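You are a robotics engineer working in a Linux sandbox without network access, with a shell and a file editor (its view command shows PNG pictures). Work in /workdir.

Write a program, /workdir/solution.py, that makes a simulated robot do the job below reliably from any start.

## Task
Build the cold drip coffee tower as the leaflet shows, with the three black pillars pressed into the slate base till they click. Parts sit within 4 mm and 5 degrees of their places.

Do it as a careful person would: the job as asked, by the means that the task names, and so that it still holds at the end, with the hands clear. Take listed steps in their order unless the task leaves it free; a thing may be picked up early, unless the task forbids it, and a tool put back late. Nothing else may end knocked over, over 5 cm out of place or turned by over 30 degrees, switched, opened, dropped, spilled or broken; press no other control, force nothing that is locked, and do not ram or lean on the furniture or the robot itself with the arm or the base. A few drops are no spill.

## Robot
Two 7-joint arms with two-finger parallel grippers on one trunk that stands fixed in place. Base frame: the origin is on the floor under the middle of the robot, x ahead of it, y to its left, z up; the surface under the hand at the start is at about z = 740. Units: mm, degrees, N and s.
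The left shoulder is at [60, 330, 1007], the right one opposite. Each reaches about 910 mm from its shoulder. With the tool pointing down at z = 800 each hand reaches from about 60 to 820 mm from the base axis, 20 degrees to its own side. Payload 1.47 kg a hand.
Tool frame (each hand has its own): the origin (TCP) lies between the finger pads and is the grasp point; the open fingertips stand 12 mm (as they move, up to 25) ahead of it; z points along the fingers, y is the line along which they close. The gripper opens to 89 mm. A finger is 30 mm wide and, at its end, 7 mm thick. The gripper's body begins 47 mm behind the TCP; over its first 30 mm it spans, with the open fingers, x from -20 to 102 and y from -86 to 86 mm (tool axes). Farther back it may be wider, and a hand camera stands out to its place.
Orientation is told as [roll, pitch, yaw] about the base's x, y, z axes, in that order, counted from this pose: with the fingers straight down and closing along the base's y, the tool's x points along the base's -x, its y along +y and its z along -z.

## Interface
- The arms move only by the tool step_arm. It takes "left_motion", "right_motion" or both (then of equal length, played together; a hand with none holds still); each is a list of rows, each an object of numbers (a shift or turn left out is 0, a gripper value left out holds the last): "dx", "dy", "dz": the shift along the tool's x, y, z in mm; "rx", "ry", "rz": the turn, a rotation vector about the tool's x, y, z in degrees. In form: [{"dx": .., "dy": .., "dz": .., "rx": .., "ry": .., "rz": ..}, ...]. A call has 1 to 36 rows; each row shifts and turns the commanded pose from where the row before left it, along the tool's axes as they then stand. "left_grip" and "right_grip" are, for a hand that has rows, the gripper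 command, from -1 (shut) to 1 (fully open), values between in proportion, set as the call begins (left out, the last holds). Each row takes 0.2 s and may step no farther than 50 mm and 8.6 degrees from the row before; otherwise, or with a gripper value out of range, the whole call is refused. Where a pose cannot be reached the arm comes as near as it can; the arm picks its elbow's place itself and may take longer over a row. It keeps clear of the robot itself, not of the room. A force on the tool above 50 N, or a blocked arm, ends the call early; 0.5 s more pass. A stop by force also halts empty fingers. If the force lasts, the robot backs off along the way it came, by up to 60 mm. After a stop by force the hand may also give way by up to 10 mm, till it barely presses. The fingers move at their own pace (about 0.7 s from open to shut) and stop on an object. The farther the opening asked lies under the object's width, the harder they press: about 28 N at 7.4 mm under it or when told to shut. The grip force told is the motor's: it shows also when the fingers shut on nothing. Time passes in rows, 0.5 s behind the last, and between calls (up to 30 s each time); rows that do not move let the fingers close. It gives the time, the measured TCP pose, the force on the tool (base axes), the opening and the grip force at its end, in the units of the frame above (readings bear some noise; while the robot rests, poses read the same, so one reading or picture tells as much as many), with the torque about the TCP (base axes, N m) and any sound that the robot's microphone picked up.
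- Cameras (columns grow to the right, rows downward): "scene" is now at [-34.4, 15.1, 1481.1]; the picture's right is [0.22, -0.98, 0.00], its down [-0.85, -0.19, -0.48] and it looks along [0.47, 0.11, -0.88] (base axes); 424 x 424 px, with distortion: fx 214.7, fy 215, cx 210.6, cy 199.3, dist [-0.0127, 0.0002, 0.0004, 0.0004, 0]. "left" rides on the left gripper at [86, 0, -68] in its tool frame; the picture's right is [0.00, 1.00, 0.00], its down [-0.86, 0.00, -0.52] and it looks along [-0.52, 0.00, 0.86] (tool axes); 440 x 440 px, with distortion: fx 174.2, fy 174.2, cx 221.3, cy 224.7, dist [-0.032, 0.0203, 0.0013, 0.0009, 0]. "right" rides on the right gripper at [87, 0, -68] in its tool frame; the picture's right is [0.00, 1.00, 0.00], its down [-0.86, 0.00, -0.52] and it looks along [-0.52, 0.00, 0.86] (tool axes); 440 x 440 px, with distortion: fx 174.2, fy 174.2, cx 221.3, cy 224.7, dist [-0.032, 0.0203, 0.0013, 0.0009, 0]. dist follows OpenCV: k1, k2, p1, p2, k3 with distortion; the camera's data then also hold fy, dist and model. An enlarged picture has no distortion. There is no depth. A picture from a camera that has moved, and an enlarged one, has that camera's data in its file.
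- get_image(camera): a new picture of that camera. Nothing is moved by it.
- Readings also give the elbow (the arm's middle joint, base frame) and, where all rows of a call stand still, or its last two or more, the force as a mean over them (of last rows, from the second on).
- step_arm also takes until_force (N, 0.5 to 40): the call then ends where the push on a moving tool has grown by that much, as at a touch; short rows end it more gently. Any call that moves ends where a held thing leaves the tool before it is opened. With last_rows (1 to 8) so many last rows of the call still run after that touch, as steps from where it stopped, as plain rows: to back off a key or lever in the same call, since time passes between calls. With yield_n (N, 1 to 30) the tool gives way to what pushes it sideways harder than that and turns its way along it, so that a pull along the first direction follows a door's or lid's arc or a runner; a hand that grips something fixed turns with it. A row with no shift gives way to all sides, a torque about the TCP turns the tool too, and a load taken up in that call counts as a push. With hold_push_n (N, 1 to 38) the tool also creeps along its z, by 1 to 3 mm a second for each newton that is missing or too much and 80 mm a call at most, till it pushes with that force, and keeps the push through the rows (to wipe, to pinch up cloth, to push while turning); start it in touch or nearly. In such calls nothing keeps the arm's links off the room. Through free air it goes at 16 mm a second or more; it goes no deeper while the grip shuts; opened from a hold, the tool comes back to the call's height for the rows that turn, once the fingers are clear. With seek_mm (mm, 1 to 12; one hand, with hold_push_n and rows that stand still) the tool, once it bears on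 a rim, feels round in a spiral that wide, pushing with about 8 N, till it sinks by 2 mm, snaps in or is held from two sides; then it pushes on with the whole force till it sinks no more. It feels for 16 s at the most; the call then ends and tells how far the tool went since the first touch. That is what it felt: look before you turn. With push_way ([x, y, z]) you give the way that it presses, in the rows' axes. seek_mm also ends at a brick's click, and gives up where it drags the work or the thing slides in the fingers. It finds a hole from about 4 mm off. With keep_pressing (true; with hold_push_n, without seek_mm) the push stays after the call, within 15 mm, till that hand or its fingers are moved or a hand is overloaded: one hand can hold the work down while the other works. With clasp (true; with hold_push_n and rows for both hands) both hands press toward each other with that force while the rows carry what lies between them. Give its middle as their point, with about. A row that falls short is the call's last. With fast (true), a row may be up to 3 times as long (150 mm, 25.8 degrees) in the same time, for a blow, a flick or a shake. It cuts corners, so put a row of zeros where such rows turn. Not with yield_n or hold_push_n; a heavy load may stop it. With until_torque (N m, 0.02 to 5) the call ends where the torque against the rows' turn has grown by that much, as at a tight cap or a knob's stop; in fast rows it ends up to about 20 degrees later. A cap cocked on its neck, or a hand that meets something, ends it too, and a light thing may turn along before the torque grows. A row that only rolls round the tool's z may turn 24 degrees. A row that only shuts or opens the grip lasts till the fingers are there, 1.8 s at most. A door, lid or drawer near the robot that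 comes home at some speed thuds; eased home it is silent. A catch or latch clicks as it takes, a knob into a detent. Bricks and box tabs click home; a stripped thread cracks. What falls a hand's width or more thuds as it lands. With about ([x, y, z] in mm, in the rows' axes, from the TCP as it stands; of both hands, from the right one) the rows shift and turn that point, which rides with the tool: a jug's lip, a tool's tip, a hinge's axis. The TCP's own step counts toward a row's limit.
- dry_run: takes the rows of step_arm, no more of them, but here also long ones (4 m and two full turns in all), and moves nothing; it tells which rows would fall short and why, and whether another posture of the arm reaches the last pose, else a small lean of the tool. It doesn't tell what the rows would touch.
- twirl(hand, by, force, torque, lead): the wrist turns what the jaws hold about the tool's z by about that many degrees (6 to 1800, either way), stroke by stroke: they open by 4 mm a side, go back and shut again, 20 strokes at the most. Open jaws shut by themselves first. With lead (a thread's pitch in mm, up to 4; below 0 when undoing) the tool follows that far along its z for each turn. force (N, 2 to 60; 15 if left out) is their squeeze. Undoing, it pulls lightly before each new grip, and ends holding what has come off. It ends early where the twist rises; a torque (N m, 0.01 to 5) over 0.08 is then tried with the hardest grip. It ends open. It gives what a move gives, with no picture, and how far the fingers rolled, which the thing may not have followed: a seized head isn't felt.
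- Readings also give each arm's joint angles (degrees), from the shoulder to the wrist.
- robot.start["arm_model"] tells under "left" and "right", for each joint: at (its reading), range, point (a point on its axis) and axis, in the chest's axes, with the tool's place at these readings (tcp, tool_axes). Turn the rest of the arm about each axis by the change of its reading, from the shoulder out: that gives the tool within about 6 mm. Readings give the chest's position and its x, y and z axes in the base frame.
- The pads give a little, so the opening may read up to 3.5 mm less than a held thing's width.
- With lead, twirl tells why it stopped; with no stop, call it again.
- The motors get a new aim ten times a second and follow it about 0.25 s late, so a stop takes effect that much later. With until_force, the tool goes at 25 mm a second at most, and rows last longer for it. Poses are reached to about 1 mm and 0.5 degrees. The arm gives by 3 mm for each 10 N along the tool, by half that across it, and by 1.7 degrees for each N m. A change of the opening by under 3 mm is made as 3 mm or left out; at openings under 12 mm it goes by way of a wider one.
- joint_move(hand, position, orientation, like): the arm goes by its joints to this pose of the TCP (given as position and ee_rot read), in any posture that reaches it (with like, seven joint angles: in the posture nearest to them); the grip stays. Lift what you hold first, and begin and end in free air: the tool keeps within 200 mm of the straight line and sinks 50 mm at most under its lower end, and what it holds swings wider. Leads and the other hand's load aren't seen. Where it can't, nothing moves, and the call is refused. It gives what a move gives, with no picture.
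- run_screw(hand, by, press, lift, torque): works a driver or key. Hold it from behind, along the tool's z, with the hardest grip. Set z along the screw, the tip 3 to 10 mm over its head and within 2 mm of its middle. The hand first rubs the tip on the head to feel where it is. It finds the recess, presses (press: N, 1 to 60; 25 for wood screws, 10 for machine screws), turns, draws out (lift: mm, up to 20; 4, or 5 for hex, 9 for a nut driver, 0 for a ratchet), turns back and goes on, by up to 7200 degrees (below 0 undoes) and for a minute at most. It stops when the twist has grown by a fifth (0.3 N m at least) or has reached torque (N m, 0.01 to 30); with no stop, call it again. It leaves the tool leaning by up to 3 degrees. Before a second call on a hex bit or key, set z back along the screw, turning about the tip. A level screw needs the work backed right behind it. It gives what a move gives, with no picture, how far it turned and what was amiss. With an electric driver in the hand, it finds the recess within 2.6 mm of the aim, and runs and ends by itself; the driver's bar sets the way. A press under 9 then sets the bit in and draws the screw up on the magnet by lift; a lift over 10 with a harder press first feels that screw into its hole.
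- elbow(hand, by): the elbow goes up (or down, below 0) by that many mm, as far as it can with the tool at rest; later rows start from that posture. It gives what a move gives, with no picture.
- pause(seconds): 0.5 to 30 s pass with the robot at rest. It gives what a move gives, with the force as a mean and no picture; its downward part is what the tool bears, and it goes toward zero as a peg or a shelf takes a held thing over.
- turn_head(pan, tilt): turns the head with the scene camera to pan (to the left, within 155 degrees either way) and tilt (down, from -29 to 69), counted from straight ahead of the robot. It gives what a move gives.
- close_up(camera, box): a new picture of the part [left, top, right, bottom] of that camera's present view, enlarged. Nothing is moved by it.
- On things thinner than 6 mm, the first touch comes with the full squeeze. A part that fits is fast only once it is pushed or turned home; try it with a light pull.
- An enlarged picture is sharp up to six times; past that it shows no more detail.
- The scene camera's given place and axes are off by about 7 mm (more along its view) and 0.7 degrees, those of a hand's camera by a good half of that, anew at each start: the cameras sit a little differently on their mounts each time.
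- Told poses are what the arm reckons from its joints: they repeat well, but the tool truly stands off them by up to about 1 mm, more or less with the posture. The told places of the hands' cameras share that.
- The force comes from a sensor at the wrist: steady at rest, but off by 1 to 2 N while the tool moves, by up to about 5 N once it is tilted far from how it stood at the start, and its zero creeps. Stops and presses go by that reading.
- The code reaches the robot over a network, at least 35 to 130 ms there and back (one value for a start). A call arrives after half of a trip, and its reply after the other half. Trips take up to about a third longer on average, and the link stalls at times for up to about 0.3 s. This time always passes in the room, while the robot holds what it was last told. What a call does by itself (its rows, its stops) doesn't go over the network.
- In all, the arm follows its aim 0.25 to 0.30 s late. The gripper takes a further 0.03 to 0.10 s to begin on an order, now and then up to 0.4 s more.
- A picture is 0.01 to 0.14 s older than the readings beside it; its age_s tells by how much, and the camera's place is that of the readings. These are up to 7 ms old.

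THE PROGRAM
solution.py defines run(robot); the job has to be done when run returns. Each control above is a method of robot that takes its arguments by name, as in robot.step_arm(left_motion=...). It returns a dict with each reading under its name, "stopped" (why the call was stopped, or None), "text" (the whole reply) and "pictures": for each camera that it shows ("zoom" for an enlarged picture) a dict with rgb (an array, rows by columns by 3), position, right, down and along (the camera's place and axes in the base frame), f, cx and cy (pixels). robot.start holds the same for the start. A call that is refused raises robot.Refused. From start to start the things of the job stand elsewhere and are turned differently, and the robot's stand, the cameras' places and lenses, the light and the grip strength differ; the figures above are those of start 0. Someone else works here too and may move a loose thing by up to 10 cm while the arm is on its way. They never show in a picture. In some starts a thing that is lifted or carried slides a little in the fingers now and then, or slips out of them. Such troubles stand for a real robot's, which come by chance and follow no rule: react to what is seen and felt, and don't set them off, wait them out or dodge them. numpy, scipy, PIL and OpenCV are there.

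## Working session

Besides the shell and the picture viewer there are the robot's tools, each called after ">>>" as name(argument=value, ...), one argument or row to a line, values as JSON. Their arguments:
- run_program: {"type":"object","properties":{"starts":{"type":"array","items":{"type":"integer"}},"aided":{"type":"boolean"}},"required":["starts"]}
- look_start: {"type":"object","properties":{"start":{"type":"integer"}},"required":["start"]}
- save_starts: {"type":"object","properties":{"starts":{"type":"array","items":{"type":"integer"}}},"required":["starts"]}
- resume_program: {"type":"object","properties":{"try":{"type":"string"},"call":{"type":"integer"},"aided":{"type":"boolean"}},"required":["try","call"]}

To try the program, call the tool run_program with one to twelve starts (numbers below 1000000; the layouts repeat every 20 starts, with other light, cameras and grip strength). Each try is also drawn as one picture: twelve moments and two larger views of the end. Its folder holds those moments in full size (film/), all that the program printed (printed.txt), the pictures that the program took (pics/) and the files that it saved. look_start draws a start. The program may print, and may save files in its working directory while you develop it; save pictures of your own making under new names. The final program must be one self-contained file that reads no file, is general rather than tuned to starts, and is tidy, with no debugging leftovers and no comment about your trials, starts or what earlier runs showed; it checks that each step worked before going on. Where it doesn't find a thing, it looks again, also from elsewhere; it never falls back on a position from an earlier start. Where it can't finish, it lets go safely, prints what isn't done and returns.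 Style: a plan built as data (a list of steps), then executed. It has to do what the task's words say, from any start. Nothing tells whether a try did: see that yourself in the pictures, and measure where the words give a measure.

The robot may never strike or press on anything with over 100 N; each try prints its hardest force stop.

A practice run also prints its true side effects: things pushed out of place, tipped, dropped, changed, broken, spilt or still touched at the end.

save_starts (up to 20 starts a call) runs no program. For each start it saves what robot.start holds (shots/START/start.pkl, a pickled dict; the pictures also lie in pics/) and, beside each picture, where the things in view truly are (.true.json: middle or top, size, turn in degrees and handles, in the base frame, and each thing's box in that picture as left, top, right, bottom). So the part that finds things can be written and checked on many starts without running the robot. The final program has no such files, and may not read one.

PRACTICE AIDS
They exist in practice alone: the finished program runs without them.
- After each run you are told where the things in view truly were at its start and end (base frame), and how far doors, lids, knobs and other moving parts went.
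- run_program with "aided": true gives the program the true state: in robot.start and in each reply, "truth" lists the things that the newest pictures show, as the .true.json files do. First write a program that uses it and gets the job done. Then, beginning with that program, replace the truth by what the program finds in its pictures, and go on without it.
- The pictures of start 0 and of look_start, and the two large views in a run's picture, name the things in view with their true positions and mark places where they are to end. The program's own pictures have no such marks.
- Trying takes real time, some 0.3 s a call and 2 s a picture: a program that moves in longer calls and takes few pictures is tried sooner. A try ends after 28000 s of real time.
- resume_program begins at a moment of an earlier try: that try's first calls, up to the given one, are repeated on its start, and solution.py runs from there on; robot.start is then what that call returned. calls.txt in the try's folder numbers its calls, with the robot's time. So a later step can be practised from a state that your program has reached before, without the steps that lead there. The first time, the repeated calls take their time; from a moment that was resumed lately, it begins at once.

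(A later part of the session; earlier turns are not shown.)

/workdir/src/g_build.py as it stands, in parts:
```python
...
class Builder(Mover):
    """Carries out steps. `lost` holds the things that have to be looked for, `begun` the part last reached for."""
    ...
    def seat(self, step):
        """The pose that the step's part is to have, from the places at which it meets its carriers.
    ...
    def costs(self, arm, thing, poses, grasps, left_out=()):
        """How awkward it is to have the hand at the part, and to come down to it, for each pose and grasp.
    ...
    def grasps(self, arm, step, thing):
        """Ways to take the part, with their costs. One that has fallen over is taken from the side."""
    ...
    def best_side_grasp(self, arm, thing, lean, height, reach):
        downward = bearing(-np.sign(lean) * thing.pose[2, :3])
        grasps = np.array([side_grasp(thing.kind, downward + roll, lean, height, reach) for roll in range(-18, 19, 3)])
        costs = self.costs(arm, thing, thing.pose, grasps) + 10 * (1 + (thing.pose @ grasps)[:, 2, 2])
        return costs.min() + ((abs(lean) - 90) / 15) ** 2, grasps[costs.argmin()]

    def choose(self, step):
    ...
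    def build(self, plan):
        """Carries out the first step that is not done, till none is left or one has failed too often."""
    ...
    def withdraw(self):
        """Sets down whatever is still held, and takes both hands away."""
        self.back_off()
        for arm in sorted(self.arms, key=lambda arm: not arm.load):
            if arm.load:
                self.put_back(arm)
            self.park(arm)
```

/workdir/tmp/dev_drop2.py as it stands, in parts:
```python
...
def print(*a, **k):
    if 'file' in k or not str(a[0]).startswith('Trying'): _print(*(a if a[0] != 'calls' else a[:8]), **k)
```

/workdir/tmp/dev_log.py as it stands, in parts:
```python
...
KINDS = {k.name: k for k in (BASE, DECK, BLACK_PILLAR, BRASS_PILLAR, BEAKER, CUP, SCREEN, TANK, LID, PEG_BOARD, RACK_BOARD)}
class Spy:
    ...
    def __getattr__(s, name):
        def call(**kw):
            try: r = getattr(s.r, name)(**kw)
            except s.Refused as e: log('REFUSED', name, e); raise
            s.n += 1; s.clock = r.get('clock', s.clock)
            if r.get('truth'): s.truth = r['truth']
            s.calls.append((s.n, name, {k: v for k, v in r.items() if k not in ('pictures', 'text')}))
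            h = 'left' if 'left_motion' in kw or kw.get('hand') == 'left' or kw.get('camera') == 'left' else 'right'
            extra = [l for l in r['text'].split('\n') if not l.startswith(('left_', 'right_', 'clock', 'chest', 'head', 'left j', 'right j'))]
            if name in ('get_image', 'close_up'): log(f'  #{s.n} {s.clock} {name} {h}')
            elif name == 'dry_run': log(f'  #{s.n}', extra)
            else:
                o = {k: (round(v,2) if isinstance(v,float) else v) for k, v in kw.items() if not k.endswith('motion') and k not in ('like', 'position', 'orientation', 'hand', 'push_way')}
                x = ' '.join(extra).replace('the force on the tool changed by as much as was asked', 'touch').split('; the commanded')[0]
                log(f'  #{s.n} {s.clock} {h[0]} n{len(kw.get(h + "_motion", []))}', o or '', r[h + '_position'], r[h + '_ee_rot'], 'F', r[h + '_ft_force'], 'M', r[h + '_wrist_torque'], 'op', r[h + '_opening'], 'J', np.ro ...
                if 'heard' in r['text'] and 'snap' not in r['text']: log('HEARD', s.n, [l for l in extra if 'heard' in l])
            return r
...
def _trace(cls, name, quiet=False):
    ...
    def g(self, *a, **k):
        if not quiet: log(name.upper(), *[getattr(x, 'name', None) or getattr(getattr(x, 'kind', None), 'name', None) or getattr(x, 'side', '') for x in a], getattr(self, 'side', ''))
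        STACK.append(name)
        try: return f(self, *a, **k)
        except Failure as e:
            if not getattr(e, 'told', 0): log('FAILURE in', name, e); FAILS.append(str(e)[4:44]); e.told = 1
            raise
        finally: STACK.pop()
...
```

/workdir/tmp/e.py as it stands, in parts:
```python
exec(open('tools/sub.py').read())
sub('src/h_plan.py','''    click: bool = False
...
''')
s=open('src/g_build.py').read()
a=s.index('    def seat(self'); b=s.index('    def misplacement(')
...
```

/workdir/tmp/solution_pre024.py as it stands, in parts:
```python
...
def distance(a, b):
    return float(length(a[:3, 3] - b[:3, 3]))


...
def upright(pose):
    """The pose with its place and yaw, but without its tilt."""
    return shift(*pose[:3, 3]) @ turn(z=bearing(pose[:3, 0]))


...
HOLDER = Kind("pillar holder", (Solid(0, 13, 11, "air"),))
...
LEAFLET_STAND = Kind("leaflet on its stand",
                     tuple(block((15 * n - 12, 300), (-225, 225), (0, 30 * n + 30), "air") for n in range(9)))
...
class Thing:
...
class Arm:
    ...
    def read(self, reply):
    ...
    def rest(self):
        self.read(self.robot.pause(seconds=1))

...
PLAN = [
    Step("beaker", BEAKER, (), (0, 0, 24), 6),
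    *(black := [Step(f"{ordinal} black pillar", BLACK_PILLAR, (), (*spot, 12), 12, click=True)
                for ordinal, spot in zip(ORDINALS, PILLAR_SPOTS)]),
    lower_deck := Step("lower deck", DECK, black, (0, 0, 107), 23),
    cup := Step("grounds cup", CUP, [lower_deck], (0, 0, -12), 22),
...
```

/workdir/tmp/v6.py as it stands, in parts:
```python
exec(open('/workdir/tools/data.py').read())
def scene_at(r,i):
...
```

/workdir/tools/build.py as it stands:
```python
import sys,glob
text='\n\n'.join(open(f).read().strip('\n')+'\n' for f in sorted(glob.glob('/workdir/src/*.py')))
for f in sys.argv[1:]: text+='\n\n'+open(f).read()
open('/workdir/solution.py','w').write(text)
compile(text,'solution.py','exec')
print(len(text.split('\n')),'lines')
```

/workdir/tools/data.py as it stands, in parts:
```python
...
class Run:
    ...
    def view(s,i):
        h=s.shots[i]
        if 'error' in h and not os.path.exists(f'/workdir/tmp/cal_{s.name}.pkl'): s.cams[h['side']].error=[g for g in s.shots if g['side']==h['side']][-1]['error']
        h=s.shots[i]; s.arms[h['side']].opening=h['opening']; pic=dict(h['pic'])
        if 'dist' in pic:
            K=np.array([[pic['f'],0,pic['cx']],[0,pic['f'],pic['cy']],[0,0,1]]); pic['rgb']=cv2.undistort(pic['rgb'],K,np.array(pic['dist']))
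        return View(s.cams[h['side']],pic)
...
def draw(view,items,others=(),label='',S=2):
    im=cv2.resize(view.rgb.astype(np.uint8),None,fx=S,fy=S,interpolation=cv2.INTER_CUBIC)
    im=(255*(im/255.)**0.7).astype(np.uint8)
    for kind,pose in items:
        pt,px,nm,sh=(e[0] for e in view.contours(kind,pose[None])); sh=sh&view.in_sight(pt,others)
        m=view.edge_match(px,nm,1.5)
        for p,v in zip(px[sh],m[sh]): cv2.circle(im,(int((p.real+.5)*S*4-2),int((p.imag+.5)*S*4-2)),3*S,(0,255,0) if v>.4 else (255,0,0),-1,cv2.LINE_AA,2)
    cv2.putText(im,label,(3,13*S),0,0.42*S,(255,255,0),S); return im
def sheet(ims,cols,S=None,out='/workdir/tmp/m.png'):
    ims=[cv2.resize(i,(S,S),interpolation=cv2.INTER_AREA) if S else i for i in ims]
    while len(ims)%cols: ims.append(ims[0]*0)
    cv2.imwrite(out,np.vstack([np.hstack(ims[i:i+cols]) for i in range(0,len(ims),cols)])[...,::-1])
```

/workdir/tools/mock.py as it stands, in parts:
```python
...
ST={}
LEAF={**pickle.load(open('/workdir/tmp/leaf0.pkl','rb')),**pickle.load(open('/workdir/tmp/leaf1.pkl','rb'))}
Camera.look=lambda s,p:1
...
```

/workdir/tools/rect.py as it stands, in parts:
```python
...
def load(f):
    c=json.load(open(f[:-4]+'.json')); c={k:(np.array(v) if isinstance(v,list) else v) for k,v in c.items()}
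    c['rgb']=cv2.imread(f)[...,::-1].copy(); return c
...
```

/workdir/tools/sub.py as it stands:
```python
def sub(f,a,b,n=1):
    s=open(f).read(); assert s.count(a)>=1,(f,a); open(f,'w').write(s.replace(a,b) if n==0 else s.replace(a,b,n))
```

```bash
cd /workdir && cat > tmp/mk_resume.py <<'E'
"""mk_resume.py RUN SHOT : dev wrapper that restores the program's knowledge as at a shot"""
exec(open('/workdir/tools/data.py').read())
import base64,zlib
r=Run(sys.argv[1]); i=int(sys.argv[2]); h=r.shots[i]; n=int(sys.argv[1].split('start')[1])%20
LEAF={**pickle.load(open('/workdir/tmp/leaf0.pkl','rb')),**pickle.load(open('/workdir/tmp/leaf1.pkl','rb'))}
start={k:v for k,v in r.start.items() if k not in('truth','text')}
start['pictures']={k:{**v,'rgb':np.zeros_like(v['rgb'])} for k,v in start['pictures'].items()}
first=[s for s in r.shots if len(s['world'])==16][0]['world']
def plain(x):
    return {k:plain(v) for k,v in x.items()} if isinstance(x,dict) else x
st=dict(start=plain(start),world=h['world'],leaf=LEAF[n],holders=[P for k,P in first if 'pillar' in k],err={s:[g for g in r.shots if g['side']==s][-1]['error'] for s in('left','right')},done=int(sys.argv[3]))
open('/workdir/tmp/dev_resume.py','w').write('''import base64, zlib
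STATE = pickle.loads(zlib.decompress(base64.b64decode(%r)))
def _run(robot):
    robot.start = STATE['start']; b = Builder(robot); S = b.scene
    for arm in b.arms: arm.rest(); arm.aim = arm.pose; arm.camera.error = STATE['err'][arm.side]
    W = [Thing(KINDS[k], P) for k, P in STATE['world']]; S.base, S.boards, S.parts = W[0], W[1:3], W[3:]
    S.fixtures = [Thing(LEAFLET_STAND, STATE['leaf'])] + [Thing(HOLDER, upright(P)) for P in STATE['holders']]
    for step in PLAN[:STATE['done']]: b.tower[step] = min((p for p in S.parts if p.kind is step.kind), key=lambda p: distance(p.pose, b.seat(step)))
    b.begun = ([p for p in S.parts if p.fallen] + [None])[0]
    LOST
    try: b.build(PLAN)
    except (Failure, robot.Refused) as failure: print('Gave up', failure)
    b.withdraw()
for _n in ('shove', 'draw_out', 'lay_aside'): _trace(Builder, _n)
'''.replace('LOST',sys.argv[4] if len(sys.argv)>4 else 'pass')%base64.b64encode(zlib.compress(pickle.dumps(st))).decode())
print('call',h['n'])
E
python3 tmp/mk_resume.py 023_start1213 109 9 && python3 tools/build.py tmp/dev_log.py tmp/dev_resume.py; sed -n 505,548p runs/023_start1213/log.txt | cut -c1-140; tail -n 3 runs/023_start1213/calls.txt
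```

```text
call 419
1749 lines
  #328 786.9 close_up right
  #329 790.1 r n12  [477.0, 89.3, 1043.9] [-11.7, 9.6, 172.2] F [0.1, -0.8, -0.3] M [0.12, 0.0, 0.01] op 42.0 J [52, 10, -8, 96, 1, 58, 51] 
  #330 790.1 close_up right
    see[76] brass pillar share 0.24 n335 col 0.38 at [523.3 109.6 797. ] tilt 16.0 err [-3.7 -0.4 48. ] ttilt 90 2s
    see[76] brass pillar share 0.23 n336 col 0.38 at [539.9 107.9 789.4] tilt 13.7 err [12.9 -2.1 40.4] ttilt 90 1s
    see[76] brass pillar share 0.27 n326 col 0.46 at [510.3 115.5 784.2] tilt 32.8 err [-16.7   5.5  35.2] ttilt 90 2s
    see[76] brass pillar share 0.37 n199 col 0.35 at [505.4 116.8 771.5] tilt 143.0 err [-21.6   6.8  22.5] ttilt 90 2s
    see[76] brass pillar share 0.12 n323 col 0.01 at [466.  127.2 812.2] tilt 1.5 err [-61.   17.2  63.2] ttilt 90 1s
    see[76] brass pillar share 0.42 n641 col 0.44 at [514.9 113.9 773.7] tilt 48.3 err [-12.1   3.9  24.7] ttilt 90 3s
    see[76] brass pillar share 0.35 n235 col 0.38 at [512.2 114.8 771.2] tilt 132.0 err [-14.8   4.8  22.2] ttilt 90 0s
    see[76] brass pillar share 0.60 n619 col 0.52 at [526.7 109.2 746.5] tilt 88.5 err [-0.3 -0.8 -2.5] ttilt 90 3s
    see[76] brass pillar share 0.47 n298 col 0.52 at [526.7 109.2 746.7] tilt 88.5 err [-0.3 -0.8 -2.3] ttilt 90 0s
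CARRY_OUT second brass pillar 
    chose right lean 12 at [681.  40. 798.] tilt 0
  #331 819.5 r n10  [677.0, 37.3, 890.5] [0.2, 12.0, -150.2] F [-0.2, -0.7, 0.0] M [0.1, -0.03, 0.01] op 42.0 J [35, 46, -6, 67, 5, 56, -1] 
  #332 819.5 close_up right
    see[77] brass pillar share 0.73 n162 col 0.75 moved [-0.4 -1.3  0.1] tilt 0.1 err [-0.2 -0.9  0.6] ttilt 0 0s
  #333 820.8 r n2  [675.8, 35.9, 890.1] [0.2, 11.9, -150.2] F [-0.1, -0.7, 0.0] M [0.1, -0.01, 0.01] op 42.0 J [35, 45, -6, 67, 5, 56, -1] 
  #334 824.8 r n17 {'until_force': 6} [675.5, 35.7, 814.9] [0.2, 11.9, -150.2] F [0.0, -0.6, 0.0] M [0.1, 0.01, 0.01] op 42.0 J [34, 50, -6,
  #335 825.7 r n2  [676.4, 36.1, 815.2] [0.2, 11.9, -150.2] F [-0.3, -0.5, -0.3] M [0.09, -0.05, 0.0] op 42.0 J [34, 50, -6, 71, 5, 47, -2] 
  #336 826.9 r n1 {'right_grip': -1.0} [676.3, 36.4, 815.3] [0.1, 12.0, -150.2] F [-0.5, -0.2, 0.0] M [0.13, -0.03, 0.01] op 18.0 J [34, 50,
  #337 829.2 r n9 {'until_force': 10} [676.3, 36.2, 843.2] [0.2, 12.0, -150.2] F [0.1, -0.6, -0.7] M [0.09, 0.02, 0.01] op 18.0 J [34, 48, -
  #338 829.2 close_up right
    load[78] brass pillar moved [-0.1 -0.3  0.2] tilt 0.1 err [-0.2 -0.5  0.7] ttilt 0
  #339 833.9 r n3  [676.0, 36.1, 859.5] [0.2, 12.0, -150.2] F [-0.1, -0.5, -0.7] M [0.07, -0.02, 0.0] op 18.0 J [34, 47, -6, 69, 5, 52, -1] 
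  #340 837.0 r n13  [454.5, 105.8, 979.5] [0.4, 11.9, -110.1] F [-0.1, -0.5, -0.8] M [0.09, -0.01, 0.0] op 18.0 J [40, 14, 7, 100, 3, 54, -2
  #341 837.0 close_up right
    see[79] black pillar share 0.74 n42 col 0.12 moved [ 0.6 -0.   0. ] tilt 0.3 err [ 0.3 -0.7  1. ] ttilt 0 1s
  #342 837.0 close_up right
    load[80] brass pillar moved [0.3 0.2 0.1] tilt 0.2 err [-0.2 -0.4  0.1] ttilt 0
  #343 842.1 r n4  [471.9, 152.2, 981.2] [0.4, 11.8, -110.1] F [-0.2, -0.5, -0.7] M [0.09, -0.01, 0.0] op 18.0 J [42, 23, 8, 87, 1, 58, -21]
  #344 844.0 r n7 {'until_force': 6} [472.1, 152.6, 953.1] [0.4, 11.9, -110.1] F [-0.3, -0.5, -0.5] M [0.08, -0.04, 0.0] op 18.0 J [42, 24, 
  #345 845.0 r n2  [473.1, 152.7, 952.7] [0.4, 11.9, -110.1] F [-0.3, -0.4, -0.6] M [0.07, -0.04, -0.01] op 18.0 J [42, 25, 8, 90, 1, 54, -2
LOWER right  
  #346 849.2 r n18 {'until_force': 3.5} [473.4, 152.9, 936.3] [0.4, 11.9, -110.1] F [0.0, -0.3, 0.4] M [0.1, -0.03, 0.0] op 18.0 J [44, 25, 
  #347 850.2 r n1 {'right_grip': -0.06} [473.3, 152.9, 936.2] [0.4, 11.9, -110.1] F [-0.2, -0.4, -0.2] M [0.07, -0.02, 0.0] op 41.5 J [44, 2
  #348 853.5 r n14  [472.9, 153.2, 1011.1] [0.4, 11.9, -110.1] F [-0.7, -0.7, -0.4] M [0.12, -0.1, -0.01] op 41.5 J [43, 23, 6, 83, 2, 63, -
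  #349 853.5 close_up right
    see[81] brass pillar share 0.75 n149 col 0.37 moved [-0.5  0.1  0. ] tilt 0.3 err [ 0.2 -0.2 -0.1] ttilt 0 0s
    misplaced 0.9
CARRY_OUT third brass pillar 
FAILURE in fetch no hand can bring the brass pillar to its place
BACK_OFF 
  #350 879.0 r n0 {'seconds': 1} [472.9, 153.2, 1010.9] [0.4, 11.9, -110.1] F [-0.4, -0.9, -0.4] M [0.15, -0.06, 0.0] op 41.5 J [43, 23, 6, 
421 1373.5 s pause
422 1376.6 s step_arm
423 1377.7 s joint_move
```

>>> resume_program(
  try="023_start1213",
  call=419,
  aided=true,
)

```text
start 1213: the program ran to its end; ended at 1882 s after 170 calls; force stops 0; side effects: none; picture: runs/024_start1213/film.png
truly, at the start (base frame, mm): slate base middle [514.0, 214.0, 755.0], turned -99.0 degrees; brass pillar middle [461.0, 40.0, 797.0], turned -90.0 degrees; brass pillar middle [571.0, 40.0, 797.0], turned -90.0 degrees; brass pillar middle [681.0, 40.0, 797.0], turned -90.0 degrees; walnut deck middle [490.0, 506.0, 765.0], turned -86.0 degrees; walnut deck middle [654.0, 517.0, 765.0], turned -86.0 degrees; glass beaker middle [671.0, -40.0, 782.0], turned -90.0 degrees; grounds cup middle [583.0, -139.0, 797.0], turned -90.0 degrees; drip screen middle [557.0, -32.0, 761.0], turned -80.0 degrees; water tank middle [679.0, -139.0, 800.0], turned -90.0 degrees; tank lid middle [436.0, -23.0, 763.0], turned 12.0 degrees; black pillar middle [471.0, 370.0, 815.0], turned -86.0 degrees; black pillar middle [581.0, 377.0, 815.0], turned -86.0 degrees; black pillar middle [691.0, 384.0, 815.0], turned -86.0 degrees; bamboo peg board middle [571.0, -55.0, 763.0], turned -90.0 degrees
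truly, at the end (base frame, mm): slate base middle [514.0, 214.0, 755.0], turned -99.0 degrees; brass pillar middle [494.0, 280.0, 919.0], turned -10.0 degrees; brass pillar middle [562.0, 208.0, 919.0], turned 66.0 degrees; brass pillar middle [475.0, 157.0, 919.0], turned -57.0 degrees; walnut deck middle [522.0, 213.0, 959.0], turned -99.0 degrees; walnut deck middle [522.0, 213.0, 864.0], turned -99.0 degrees; glass beaker middle [507.0, 216.0, 798.0], turned -110.0 degrees; grounds cup middle [508.0, 216.0, 881.0], turned 160.0 degrees; drip screen middle [507.0, 216.0, 910.0], turned -167.0 degrees; water tank middle [506.0, 216.0, 978.0], turned 30.0 degrees; tank lid middle [506.0, 216.0, 1035.0], turned 180.0 degrees; black pillar middle [494.0, 280.0, 817.0], turned 78.0 degrees; black pillar middle [475.0, 158.0, 817.0], turned -141.0 degrees; black pillar middle [562.0, 207.0, 817.0], turned 158.0 degrees; bamboo peg board middle [571.0, -55.0, 763.0], turned -90.0 degrees; bamboo rack board middle [575.0, 472.0, 751.0], turned -86.0 degrees
Trying again: no hand can bring the brass pillar to its place.
Trying again: the brass pillar has to be taken another way.
Trying again: the tank lid has slipped.
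calls 170 clock 1881.9 cpu 274 pics 38 failures ['and can bring the brass pillar to its pl', 'brass pillar has to be taken another way', 'tank lid has slipped']
```

```bash
cd /workdir && grep -n -E "^[A-Z]|chose" runs/024_start1213/log.txt | cut -c1-150; awk '/^SHOVE/,/^LOOK_FOR/' runs/024_start1213/log.txt | cut -c1-210; awk '/^LAY_ASIDE/,/^LOOK_FOR/' runs/024_start1213/log.txt | cut -c1-210; cat > tmp/v4.py <<'E'
exec(open('/workdir/tools/data.py').read())
r=Run(sys.argv[1]); 
sheet([draw(r.view(i),[],label=str(i),S=1) for i in map(int,sys.argv[2:])],4,S=380)
E
python3 tmp/v4.py 024_start1213 0 1 3 4 5 7 9 10 11 12 13 15
```

```text
3:CARRY_OUT third brass pillar 
4:SHOVE brass pillar 
12:FAILURE in fetch no hand can bring the brass pillar to its place
13:BACK_OFF 
17:LOOK_FOR brass pillar 
47:CARRY_OUT third brass pillar 
48:    chose right lean 90 at [611. 101. 749.] tilt 89
63:DRAW_OUT right 
64:HAND_OVER right third brass pillar 
65:LAY_ASIDE right 
66:PUT_BACK right 
72:FAILURE in hand_over the brass pillar has to be taken another way
73:BACK_OFF 
76:LOOK_FOR brass pillar 
104:CARRY_OUT third brass pillar 
105:    chose right lean 75 at [632.  43. 757.] tilt 90
116:DRAW_OUT right 
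117:HAND_OVER right third brass pillar 
144:LOWER left  
151:CARRY_OUT upper deck 
152:    chose left lean 0 at [473. 505. 765.] tilt 0
169:DRAW_OUT left 
180:LOWER left  
187:CARRY_OUT water tank 
188:    chose right lean 22 at [ 679. -139.  800.] tilt 0
203:DRAW_OUT right 
212:LOWER right  
219:CARRY_OUT lid 
220:    chose right lean 32 at [436. -23. 764.] tilt 0
232:DRAW_OUT right 
235:HEARD 138 ['heard: thud']
236:FAILURE in put the tank lid has slipped
237:BACK_OFF 
242:LOOK_FOR tank lid 
270:CARRY_OUT lid 
271:    chose right lean 32 at [516.  25. 764.] tilt 0
281:DRAW_OUT right 
290:LOWER right  
297:WITHDRAW 
298:BACK_OFF 
SHOVE brass pillar 
  #3 1376.5 r n12  [429.2, -185.7, 1080.2] [-0.2, 4.8, -158.9] F [0.2, -0.7, -0.1] M [0.1, 0.04, 0.0] op 41.5 J [39, -21, -15, 120, -6, 76, 5] 
  #4 1377.7 r n0  [431.0, -185.2, 1079.7] [-0.2, 4.8, -158.9] F [0.0, -0.4, 0.0] M [0.06, 0.02, 0.0] op 41.5 J [23, -20, -1, 119, 0, 76, 0] 
  #5 1378.8 l n1 {'left_grip': -1.0} [433.1, 602.7, 1078.8] [-0.1, 4.6, -144.0] F [-0.1, 0.4, -0.4] M [-0.06, -0.02, 0.0] op 0.0 J [-36, -7, 0, 108, 0, 75, 0] 
  #6 1383.1 l n18  [456.5, 108.9, 989.4] [-32.2, 0.1, 172.2] F [-0.5, 0.5, -0.3] M [-0.05, -0.08, -0.04] op 0.0 J [-2, 14, 50, 103, -34, 92, 48] 
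  #7 1384.9 l n6  [456.5, 110.0, 920.1] [-32.2, 0.0, 172.2] F [-0.6, 0.7, -0.4] M [-0.06, -0.1, -0.05] op 0.0 J [0, 19, 48, 109, -38, 84, 53] 
  #8 1391.8 l n32 {'until_force': 6} [456.4, 110.5, 767.6] [-32.1, 0.0, 172.2] F [-0.2, 0.8, -0.4] M [-0.09, -0.05, -0.01] op 0.0 J [5, 36, 40, 114, -51, 71, 67] 
  #9 1398.8 l n32 {'until_force': 4} [545.2, 98.4, 767.4] [-32.1, 0.1, 172.2] F [-0.3, 0.5, -0.5] M [-0.04, -0.06, -0.02] op 0.0 J [9, 46, 35, 94, -54, 77, 59] 
FAILURE in fetch no hand can bring the brass pillar to its place
BACK_OFF 
  #10 1400.3 r n0 {'seconds': 1} [430.9, -185.7, 1080.0] [-0.2, 4.8, -158.9] F [0.1, -0.7, 0.2] M [0.1, 0.04, 0.01] op 41.5 J [23, -20, -1, 119, 0, 76, 0] 
  #11 1406.9 l n30 {'until_force': 10} [545.6, 98.7, 908.3] [-32.1, 0.1, 172.2] F [-0.2, 0.6, -0.6] M [-0.05, -0.05, -0.03] op 0.0 J [7, 34, 40, 90, -46, 89, 50] 
  #12 1408.4 r n0 {'seconds': 1} [430.9, -185.8, 1080.0] [-0.2, 4.8, -158.9] F [0.0, -0.6, 0.2] M [0.08, 0.01, 0.01] op 41.5 J [23, -20, -1, 119, 0, 76, 0] 
LOOK_FOR brass pillar 
LAY_ASIDE right 
PUT_BACK right 
  #35 1509.6 r n10  [610.3, 98.3, 933.2] [-5.7, 0.4, 172.5] F [0.0, -0.4, -0.8] M [0.06, 0.02, 0.0] op 17.5 J [36, 48, 2, 54, 3, 74, 44] 
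  #36 1512.8 r n13  [629.4, 43.3, 813.1] [-5.7, 1.1, 82.6] F [0.1, -0.5, -0.6] M [0.07, 0.03, 0.01] op 17.5 J [46, 50, -18, 71, 10, 57, 127] 
  #37 1516.1 r n22 {'until_force': 4} [629.6, 44.4, 780.7] [-5.7, 1.1, 82.7] F [-0.1, -0.7, 0.0] M [0.1, 0.03, 0.02] op 17.5 J [46, 53, -17, 72, 11, 53, 127] stopped in row 14 (right hand): touch
  #38 1517.0 r n1 {'right_grip': -0.28} [629.6, 44.3, 780.6] [-5.7, 1.1, 82.7] F [0.0, -0.7, -0.1] M [0.11, 0.02, 0.02] op 31.7 J [46, 53, -17, 72, 11, 53, 127] 
  #39 1519.0 r n7  [629.2, 43.9, 810.9] [-5.7, 1.1, 82.7] F [0.1, -0.6, -0.2] M [0.09, 0.03, 0.01] op 31.7 J [46, 50, -17, 72, 10, 56, 127] 
FAILURE in hand_over the brass pillar has to be taken another way
BACK_OFF 
  #40 1520.5 r n0 {'seconds': 1} [629.2, 43.9, 810.8] [-5.7, 1.1, 82.7] F [0.3, -0.6, -0.3] M [0.09, 0.06, 0.02] op 31.7 J [46, 50, -17, 72, 10, 56, 127] 
  #41 1522.1 r n0 {'seconds': 1} [629.2, 43.9, 810.8] [-5.7, 1.1, 82.7] F [0.4, -0.6, -0.3] M [0.09, 0.08, 0.01] op 31.7 J [46, 50, -17, 72, 10, 56, 127] 
LOOK_FOR brass pillar Traceback (most recent call last):
  File "/workdir/tmp/v4.py", line 2, in <module>
    r=Run(sys.argv[1]);
  File "<string>", line 14, in __init__
  File "/workdir/src/c_arm.py", line 25, in __init__
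    self.camera = Camera(robot, self)
                  ~~~~~~^^^^^^^^^^^^^
  File "/workdir/src/d_view.py", line 16, in __init__
    self.lens = robot.start["pictures"][arm.side]
                ~~~~~~~~~~~~~~~~~~~~~~~^^^^^^^^^^
KeyError: 'left'
```

View /workdir/tmp/m.png

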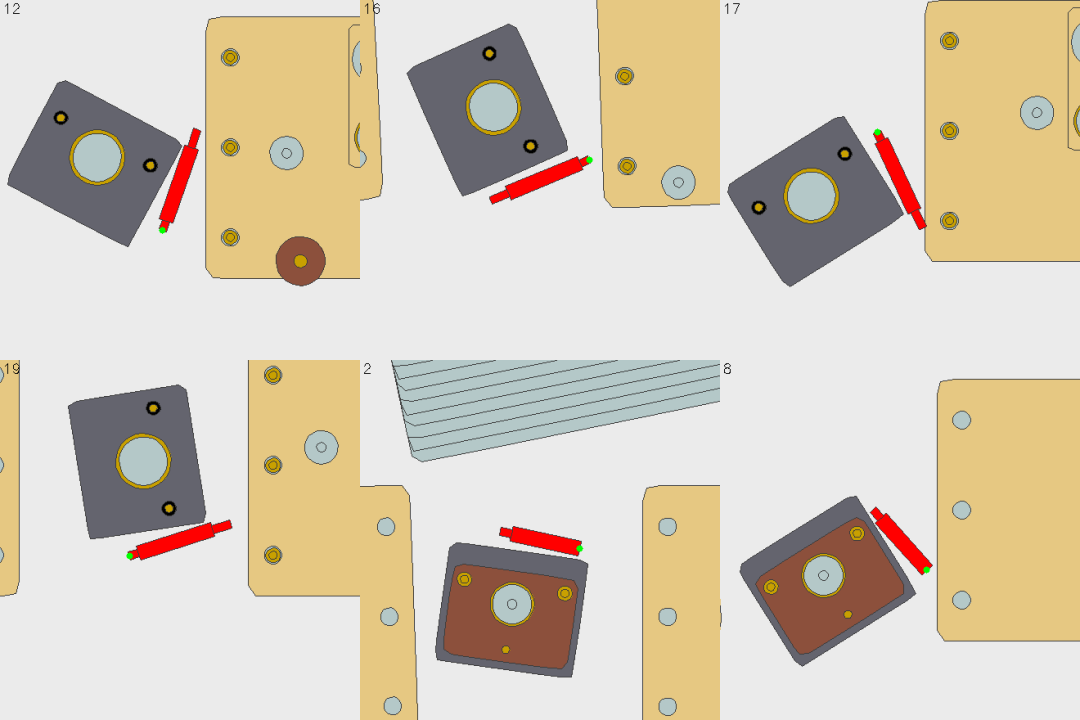

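```bash
cd /workdir && python3 tmp/mk_resume.py 023_start1203 83 7 && python3 tools/build.py tmp/dev_log.py tmp/dev_resume.py
```

```text
call 345
1749 lines
```

>>> resume_program(
  try="023_start1203",
  call=345,
  aided=true,
)

```text
start 1203: the program ran to its end; ended at 1745 s after 238 calls; force stops 0; side effects: none; picture: runs/025_start1203/film.png
truly, at the start (base frame, mm): slate base middle [600.0, 50.0, 755.0], turned 74.0 degrees; brass pillar middle [491.0, -107.0, 797.0], turned -90.0 degrees; brass pillar middle [601.0, -107.0, 797.0], turned -90.0 degrees; brass pillar middle [711.0, -106.0, 797.0], turned -90.0 degrees; walnut deck middle [496.0, 354.0, 765.0], turned -85.0 degrees; walnut deck middle [660.0, 368.0, 765.0], turned -85.0 degrees; glass beaker middle [716.0, -169.0, 782.0], turned 100.0 degrees; grounds cup middle [614.0, -285.0, 797.0], turned -90.0 degrees; drip screen middle [610.0, -205.0, 761.0], turned -112.0 degrees; water tank middle [710.0, -285.0, 800.0], turned -90.0 degrees; tank lid middle [459.0, -213.0, 763.0], turned -108.0 degrees; black pillar middle [481.0, 217.0, 815.0], turned -85.0 degrees; black pillar middle [590.0, 227.0, 815.0], turned -85.0 degrees; black pillar middle [700.0, 236.0, 815.0], turned -85.0 degrees; bamboo peg board middle [601.0, -202.0, 763.0], turned -90.0 degrees; bamboo rack board middle [582.0, 321.0, 751.0], turned -85.0 degrees
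truly, at the end (base frame, mm): slate base middle [600.0, 50.0, 755.0], turned 74.0 degrees; brass pillar middle [554.0, 64.0, 919.0], turned -81.0 degrees; brass pillar middle [648.0, 102.0, 919.0], turned 175.0 degrees; brass pillar middle [612.0, -18.0, 919.0], turned 165.0 degrees; walnut deck middle [593.0, 52.0, 959.0], turned 74.0 degrees; walnut deck middle [594.0, 52.0, 864.0], turned 74.0 degrees; glass beaker middle [608.0, 48.0, 798.0], turned 86.0 degrees; grounds cup middle [609.0, 48.0, 881.0], turned -40.0 degrees; drip screen middle [610.0, 48.0, 910.0], turned 34.0 degrees; water tank middle [608.0, 48.0, 978.0], turned 20.0 degrees; tank lid middle [609.0, 49.0, 1035.0], turned 11.0 degrees; black pillar middle [646.0, 102.0, 817.0], turned 1.0 degrees; black pillar middle [612.0, -18.0, 817.0], turned -109.0 degrees; black pillar middle [554.0, 63.0, 817.0], turned -93.0 degrees; bamboo peg board middle [601.0, -202.0, 763.0], turned -90.0 degrees; bamboo rack board middle [582.0, 321.0, 751.0], turned -85.0 degrees
Trying again: the right arm did not get through (stopped in row 22 (right hand): the force on the tool changed by as much as was asked; the commanded pose now lies on the row's line, as far along as the tool got).
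Trying again: the right arm did not get through (stopped in row 24 (right hand): the force on the tool changed by as much as was asked; the commanded pose now lies on the row's line, as far along as the tool got).
Trying again: the right arm did not get through (stopped in row 22 (right hand): the force on the tool changed by as much as was asked; the commanded pose now lies on the row's line, as far along as the tool got).
Trying again: the right arm did not get through (stopped in row 23 (right hand): the force on the tool changed by as much as was asked; the commanded pose now lies on the row's line, as far along as the tool got).
Trying again: the right arm did not get through (stopped in row 22 (right hand): the force on the tool changed by as much as was asked; the commanded pose now lies on the row's line, as far along as the tool got).
calls 238 clock 1745.0 cpu 385 pics 58 failures ['right arm did not get through (stopped i', 'right arm did not get through (stopped i', 'right arm did not get through (stopped i', 'right arm did not get through (stopped i', 'right arm did not get through (stopped i']
```

```bash
cd /workdir && grep -E "chose|until_force': 6|^DRAW|until_force': 10" runs/025_start1203/log.txt | head -32 | cut -c1-200; grep -A3 "^DRAW" runs/025_start1203/log.txt | head -5 | cut -c1-200
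```

```text
    chose right lean 105 at [639. -30. 774.] tilt 90
  #6 967.0 r n24 {'until_force': 6} [639.7, -67.0, 809.3] [0.2, -15.0, 90.3] F [-0.2, 0.3, 0.9] M [-0.09, -0.01, 0.01] op 31.5 J [18, 39, 4, 90, 16, 47, 99] stopped in row 22 (right hand): touch
  #9 974.9 r n21 {'until_force': 10} [639.6, -66.5, 908.9] [0.1, -15.1, 90.3] F [-0.5, 0.4, 0.3] M [-0.07, -0.05, -0.02] op 31.5 J [18, 32, 3, 86, 15, 59, 103] 
    chose right lean 105 at [639. -30. 774.] tilt 90
  #21 1057.4 r n25 {'until_force': 6} [641.1, -66.2, 809.4] [0.0, -14.9, 90.2] F [-0.3, 0.2, 0.9] M [-0.09, -0.02, 0.0] op 31.5 J [18, 39, 4, 90, 16, 47, 99] stopped in row 24 (right hand): touch
  #24 1065.5 r n22 {'until_force': 10} [640.0, -68.5, 909.3] [-0.2, -15.1, 90.3] F [-0.4, 0.5, 0.1] M [-0.09, -0.04, -0.01] op 31.5 J [18, 31, 3, 86, 15, 58, 102] 
  #25 1066.5 r n2 {'until_force': 10} [640.7, -65.6, 909.7] [-0.2, -15.1, 90.3] F [-0.4, 0.3, 0.1] M [-0.07, -0.04, -0.02] op 31.5 J [18, 32, 3, 85, 15, 59, 103] 
    chose right lean 105 at [639. -30. 774.] tilt 91
  #37 1145.6 r n24 {'until_force': 6} [639.5, -65.4, 809.0] [0.3, -14.7, 90.3] F [-0.2, 0.2, 0.8] M [-0.09, 0.01, -0.01] op 31.5 J [18, 39, 4, 90, 16, 47, 100] stopped in row 22 (right hand): touch
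  #40 1153.7 r n22 {'until_force': 10} [640.4, -66.4, 909.4] [0.1, -14.8, 90.4] F [-0.4, 0.1, 0.0] M [-0.04, -0.04, -0.02] op 31.5 J [18, 32, 2, 85, 15, 59, 103] 
    chose right lean 105 at [640. -30. 774.] tilt 90
  #52 1237.3 r n24 {'until_force': 6} [643.4, -67.0, 806.5] [2.8, -15.4, 89.1] F [-0.3, 0.4, 0.3] M [-0.08, -0.02, -0.01] op 31.5 J [18, 42, 3, 86, 17, 51, 100] stopped in row 23 (right hand): touch
  #55 1245.4 r n22 {'until_force': 10} [643.5, -67.7, 909.6] [2.7, -15.5, 89.2] F [-0.4, 0.2, 0.2] M [-0.05, -0.02, -0.01] op 31.5 J [18, 34, 2, 81, 16, 63, 103] 
    chose right lean 105 at [640. -30. 774.] tilt 91
  #67 1324.3 r n24 {'until_force': 6} [640.1, -66.7, 809.4] [0.1, -14.9, 90.7] F [-0.1, 0.2, 1.3] M [-0.08, 0.03, 0.01] op 31.5 J [18, 39, 3, 90, 17, 47, 98] stopped in row 22 (right hand): touch
  #70 1332.2 r n21 {'until_force': 10} [639.8, -67.0, 908.8] [0.1, -15.0, 90.7] F [-0.5, 0.3, 0.0] M [-0.06, -0.04, 0.0] op 31.5 J [19, 32, 2, 85, 16, 59, 102] 
    chose right lean 90 at [639. -30. 774.] tilt 90
  #82 1409.4 r n18 {'until_force': 6} [641.7, -72.7, 793.3] [2.8, -0.6, 90.0] F [-0.1, 0.0, 0.0] M [-0.01, 0.0, 0.03] op 31.5 J [26, 45, -4, 80, 5, 58, 110] 
  #85 1414.0 r n9 {'until_force': 10} [641.3, -72.9, 821.5] [2.8, -0.4, 90.0] F [0.0, 0.0, -0.7] M [-0.04, 0.02, 0.03] op 17.5 J [25, 43, -2, 79, 3, 61, 112] 
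DRAW_OUT right 
  #87 1420.1 r n7 {'until_force': 6} [649.7, -95.0, 821.4] [2.8, -0.4, 90.0] F [-0.1, 0.1, -0.7] M [-0.05, -0.01, 0.03] op 17.5 J [23, 43, -3, 79, 4, 61, 109] 
  #96 1444.7 l n17 {'until_force': 6} [378.4, 47.4, 1136.3] [10.1, -37.2, -102.3] F [-1.3, 0.6, 2.9] M [0.19, -0.12, 0.11] op 42.0 J [-12, -32, 27, 124, 52, 77, 85] 
  #107 1469.6 l n7 {'until_force': 6} [613.0, -9.9, 953.4] [0.0, 12.4, 90.1] F [-0.4, -0.3, 1.3] M [0.09, -0.08, -0.01] op 17.1 J [-5, 41, 49, 77, -22, 67, -48] 
    chose right lean 22 at [ 601. -105.  798.] tilt 0
  #120 1505.6 r n16 {'until_force': 6} [605.4, -110.8, 814.0] [-0.3, 21.6, -39.5] F [-0.2, 0.1, 0.1] M [-0.03, -0.01, 0.03] op 42.0 J [11, 42, 6, 82, 14, 70, -131] 
  #123 1510.2 r n9 {'until_force': 10} [605.5, -109.8, 841.6] [-0.3, 21.6, -39.0] F [-0.3, 0.0, -0.5] M [-0.04, -0.04, 0.01] op 17.5 J [11, 41, 7, 80, 14, 73, -130] 
DRAW_OUT right 
  #131 1528.4 r n7 {'until_force': 6} [642.6, 97.6, 950.3] [0.0, 21.5, -140.1] F [-0.5, 0.6, 0.0] M [-0.11, -0.03, -0.03] op 17.1 J [41, 36, -7, 76, 8, 46, -8] 
  #137 1540.5 r n2 {'until_force': 6} [643.2, 98.7, 953.6] [-0.3, 21.1, -140.2] F [-0.6, 0.6, 0.0] M [-0.12, -0.06, -0.02] op 17.1 J [41, 37, -7, 75, 8, 48, -8] 
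    chose right lean 0 at [ 490. -107.  798.] tilt 0
  #146 1563.6 r n16 {'until_force': 6} [493.6, -107.2, 813.9] [0.0, -0.3, -19.1] F [-0.3, 0.0, 0.1] M [-0.01, -0.05, 0.04] op 42.3 J [17, 16, 10, 124, -5, 40, -130] 
  #150 1569.1 r n9 {'until_force': 10} [491.2, -107.9, 841.4] [0.0, -0.3, -19.1] F [-0.6, 0.1, -0.6] M [-0.01, -0.08, 0.02] op 17.5 J [17, 13, 11, 124, -4, 44, -131] 
DRAW_OUT right 
  #87 1420.1 r n7 {'until_force': 6} [649.7, -95.0, 821.4] [2.8, -0.4, 90.0] F [-0.1, 0.1, -0.7] M [-0.05, -0.01, 0.03] op 17.5 J [23, 43, -3, 79, 4, 61, 109] 
HAND_OVER right first brass pillar 
  #88 1423.9 r n9  [650.0, -94.9, 931.8] [2.8, -0.3, 90.0] F [-0.1, -0.2, -0.6] M [0.01, -0.02, 0.02] op 17.5 J [23, 38, -3, 70, 3, 76, 110] 
--
```

```bash
cd /workdir && python3 - <<'E'
exec(open('tools/sub.py').read())
f='src/g_build.py'
sub(f,'''        return costs.min() + ((abs(lean) - 90) / 15) ** 2, grasps[costs.argmin()]
''','''        whim = 2 * self.failures * self.chance.random()
        return costs.min() + ((abs(lean) - 90) / 15) ** 2 + whim, grasps[costs.argmin()]
''')
E
python3 tools/build.py && awk 'length>120' solution.py && python3 - <<'E'
import ast,collections,re
s=open('/workdir/solution.py').read(); t=ast.parse(s)
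names=collections.Counter(re.findall(r'[A-Za-z_]\w*',s))
for n in ast.walk(t):
    if isinstance(n,(ast.FunctionDef,ast.ClassDef)) and names[n.name]<2: print('unused',n.name)
    if isinstance(n,ast.Name) and isinstance(n.ctx,ast.Store) and names[n.id]<2: print('unused var',n.id)
    if isinstance(n,ast.FunctionDef):
        used={m.id for m in ast.walk(n) if isinstance(m,ast.Name) and isinstance(m.ctx,ast.Load)}
        for a in [a.arg for a in n.args.args]+[m.id for m in ast.walk(n) if isinstance(m,ast.Name) and isinstance(m.ctx,ast.Store)]:
            if a not in used and a not in('self','_'): print('unused local',n.name,a)
E
sed -n '/    def choose/,/    def meeting/p' solution.py
(timeout 560 python3 tools/mock.py 0 3 7 12 > tmp/o0.txt 2>&1 &  timeout 560 python3 tools/mock.py 5 9 16 19 > tmp/o1.txt 2>&1; wait); cat tmp/o0.txt tmp/o1.txt
```

```text
1630 lines
    def choose(self, step):
        """The part, arm and grasp with which the step is easiest. A part that has been begun with goes first."""
        loose = [part for part in self.scene.parts if part.kind is step.kind and part not in self.tower.values()]
        for ways in (self.grasps, self.makeshifts):
            options = []
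            for thing in loose:
                for arm in self.arms_for(thing.middle):
                    found = [(cost + 100 * (thing is not self.begun), thing, arm, grasp)
                             for cost, grasp in ways(arm, step, thing) if np.isfinite(cost)]
                    options += found
                    if found:
                        break
            if options:
                return min(options, key=lambda option: option[0])[1:]
        self.lost.append(loose[0])
        if loose[0].fallen:
            self.shove(loose[0])
        raise Failure(f"no hand can bring the {step.kind.name} to its place")

    # -- taking

    def hover(self, arm, thing, grasp, pose):
        opening = jaw_opening(thing.kind, grasp)
        if abs(arm.opening - opening) > 2:
            arm.grip(opening)
        self.travel(arm, pose)

    def close_on(self, arm, thing, grasp, start=None):
        """Goes to a part from a start, or else from straight above, and shuts the fingers."""
        tool, opening = thing.pose @ grasp, arm.opening
        arm.go(raised(tool, arm.gap(tool)) if start is None else start, pace=8)
        arm.go(tool, pace=5, until_force=6)
        arm.settle(tool, (0, 0, 15))
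        off = inverse(arm.pose) @ tool
        arm.grip(0)
        if abs(arm.opening - jaw_width(thing.kind, grasp)) > 4:
            arm.grip(opening)
            raise Failure(f"the fingers missed the {thing.kind.name}")
        arm.load, arm.hold = thing, shift(off[0, 3], 0, off[2, 3]) @ inverse(grasp)
        arm.gripped, arm.source = arm.opening, arm.pose

    def strokes(self, thing):
        """Ways on which shut fingers push a fallen part lengthwise, with their costs: the more room, the better."""
        others, skin = self.scene.besides(thing, self.scene.table), apply(thing.pose, thing.kind.skin)
        for end, veer, far in product((thing.point(0), thing.point(thing.kind.height)), (-10, 0, 10), (50, 70, 90)):
            frame = shift(*end[:2], thing.middle[2]) @ turn(z=bearing(thing.middle - end) + veer)
            way, body = frame @ [shift(x=along) for along in np.linspace(0, far, 7)], apply(inverse(frame), skin)
            pushed = apply(way, body)
            if clearance(pushed, others).min() < -4:
                continue
            gain = 2 * clearance(pushed[-1][:, None], others, 30).mean() + (way[-1] - frame)[0, 3] / 10
            for (aside, up), spin, roll in product(((0, -2), (-5, -2), (5, -2), (0, 4)), (0, 180), range(-48, 49, 8)):
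                tip = shift(body[:, 0].min() - 20, aside, up) @ turn(x=roll) @ tool_turn(spin, 0)
                tools = way @ tip @ shift(z=-fingertip(0))
                room = clearance(apply(tools, hand_skin(0)), others, 8).min()
                if room > 0.5:
                    yield (8 - room) ** 2 / 3 + abs(aside) + up + abs(veer) / 3 - gain, tools

    def shove(self, thing):
        """Pushes a fallen part out of a spot where the fingers cannot get round it."""
        options = [(cost + arm.postures(np.vstack([tools[::6], raised(tools[::6], 120)]))[2].max(), arm, tools)
                   for cost, tools in self.strokes(thing) for arm in self.arms]
        cost, arm, tools = min(options, key=lambda option: option[0], default=(np.inf, None, None))
        if np.isfinite(cost):
            self.park(self.other(arm))
            arm.grip(0)
            self.travel(arm, tools[0])
            arm.go(tools[0], pace=5, until_force=6)
            arm.move(tools[-1], pace=3, until_force=4)

    def draw_out(self, arm):
        """Takes the load outward till it is no longer under a part of the tower."""
        body, pose = apply(arm.hold, arm.load.kind.skin), arm.aim
        overhead = [part for part in self.tower.values() if part.pose[2, 3] > apply(pose, body)[:, 2].max()]
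        outward = unit((arm.load.middle - self.scene.base.point(0)) * (1, 1, 0))
        while clearance(apply(pose[None], body), overhead)[0] < 8:
            pose = shift(*4 * outward) @ pose
        if distance(pose, arm.aim) > 0:
            arm.go(pose, pace=4, until_force=6)

    def fetch(self, step):
        """Picks up a part for the step, and returns the arm that holds it."""
        thing, arm, grasp = self.choose(step)
        self.begun = thing
        self.park(self.other(arm))
        tops = [carrier.point(carrier.kind.height) for carrier in self.carriers(step)]
        if len(tops) > 1 and self.stand_off(arm, np.mean(tops, 0), 210, 0):
            self.confirm(arm, self.carriers(step))
        self.hover(arm, thing, grasp, raised(thing.pose @ grasp, 50))
        self.confirm(arm, [thing])
        self.scene.bring_to_rest(thing)
        try:
            self.close_on(arm, thing, grasp)
        except Failure:
            self.lost.append(thing)
            raise
        arm.go(raised(arm.aim, 28), pace=4, until_force=10)
        height = thing.middle[2]
        self.scene.measure_load(arm)
        if height - thing.middle[2] > 3 + thing.kind.overlap / 8:
            self.set_down(arm)
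            raise Failure(f"the {thing.kind.name} has slid in the fingers")
        self.draw_out(arm)
        return arm

    def meeting(self, giver, step):
0 bea:r12 pil:l0 pil:l0 pil:l0 dec:l0 cup:r12 scr:r12 pil:r22 pil:r12 pil:r12 dec:l0 tan:r22 lid:r22 t=447 stretch=610 j5=27 j6=31 j7=165 cpu64 []
3 bea:r12 pil:l0 pil:l0 pil:l0 dec:l0 cup:r12 scr:r12 pil:r0 pil:r22 pil:r12 dec:l0 tan:r22 lid:r22 t=447 stretch=617 j5=28 j6=34 j7=168 cpu77 []
7 bea:r12 pil:l0 pil:l0 pil:l0 dec:l0 cup:r12 scr:r22 pil:r22 pil:r22 pil:r12 dec:l0 tan:r22 lid:r22 t=458 stretch=619 j5=28 j6=32 j7=170 cpu69 []
12 bea:r0 pil:l0 pil:l0 pil:l0 dec:l0 cup:r0 scr:r0 pil:r0 pil:r12 pil:r0 dec:l0 tan:r12 lid:r12 t=466 stretch=619 j5=16 j6=31 j7=162 cpu62 []
5 bea:r12 pil:l0 pil:l0 pil:l0 dec:l0 cup:r12 scr:r12 pil:r0 pil:r22 pil:r22 dec:l0 tan:r22 lid:r22 t=464 stretch=612 j5=26 j6=31 j7=165 cpu64 []
9 bea:r0 pil:l0 pil:l0 pil:l0 dec:l0 cup:r0 scr:r0 pil:r0 pil:r0 pil:r0 dec:l0 tan:r0 lid:r0 t=454 stretch=602 j5=8 j6=30 j7=161 cpu70 []
16 bea:r0 pil:l0 pil:l0 pil:l0 dec:l0 cup:r12 scr:r12 pil:r12 pil:r22 pil:r0 dec:l0 tan:r22 lid:r22 t=446 stretch=607 j5=27 j6=33 j7=165 cpu70 []
19 bea:r12 pil:l0 pil:l0 pil:l0 dec:l0 cup:r0 scr:r0 pil:r12 pil:r0 pil:r12 dec:l0 tan:r12 lid:r12 t=452 stretch=629 j5=17 j6=33 j7=163 cpu61 []
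```

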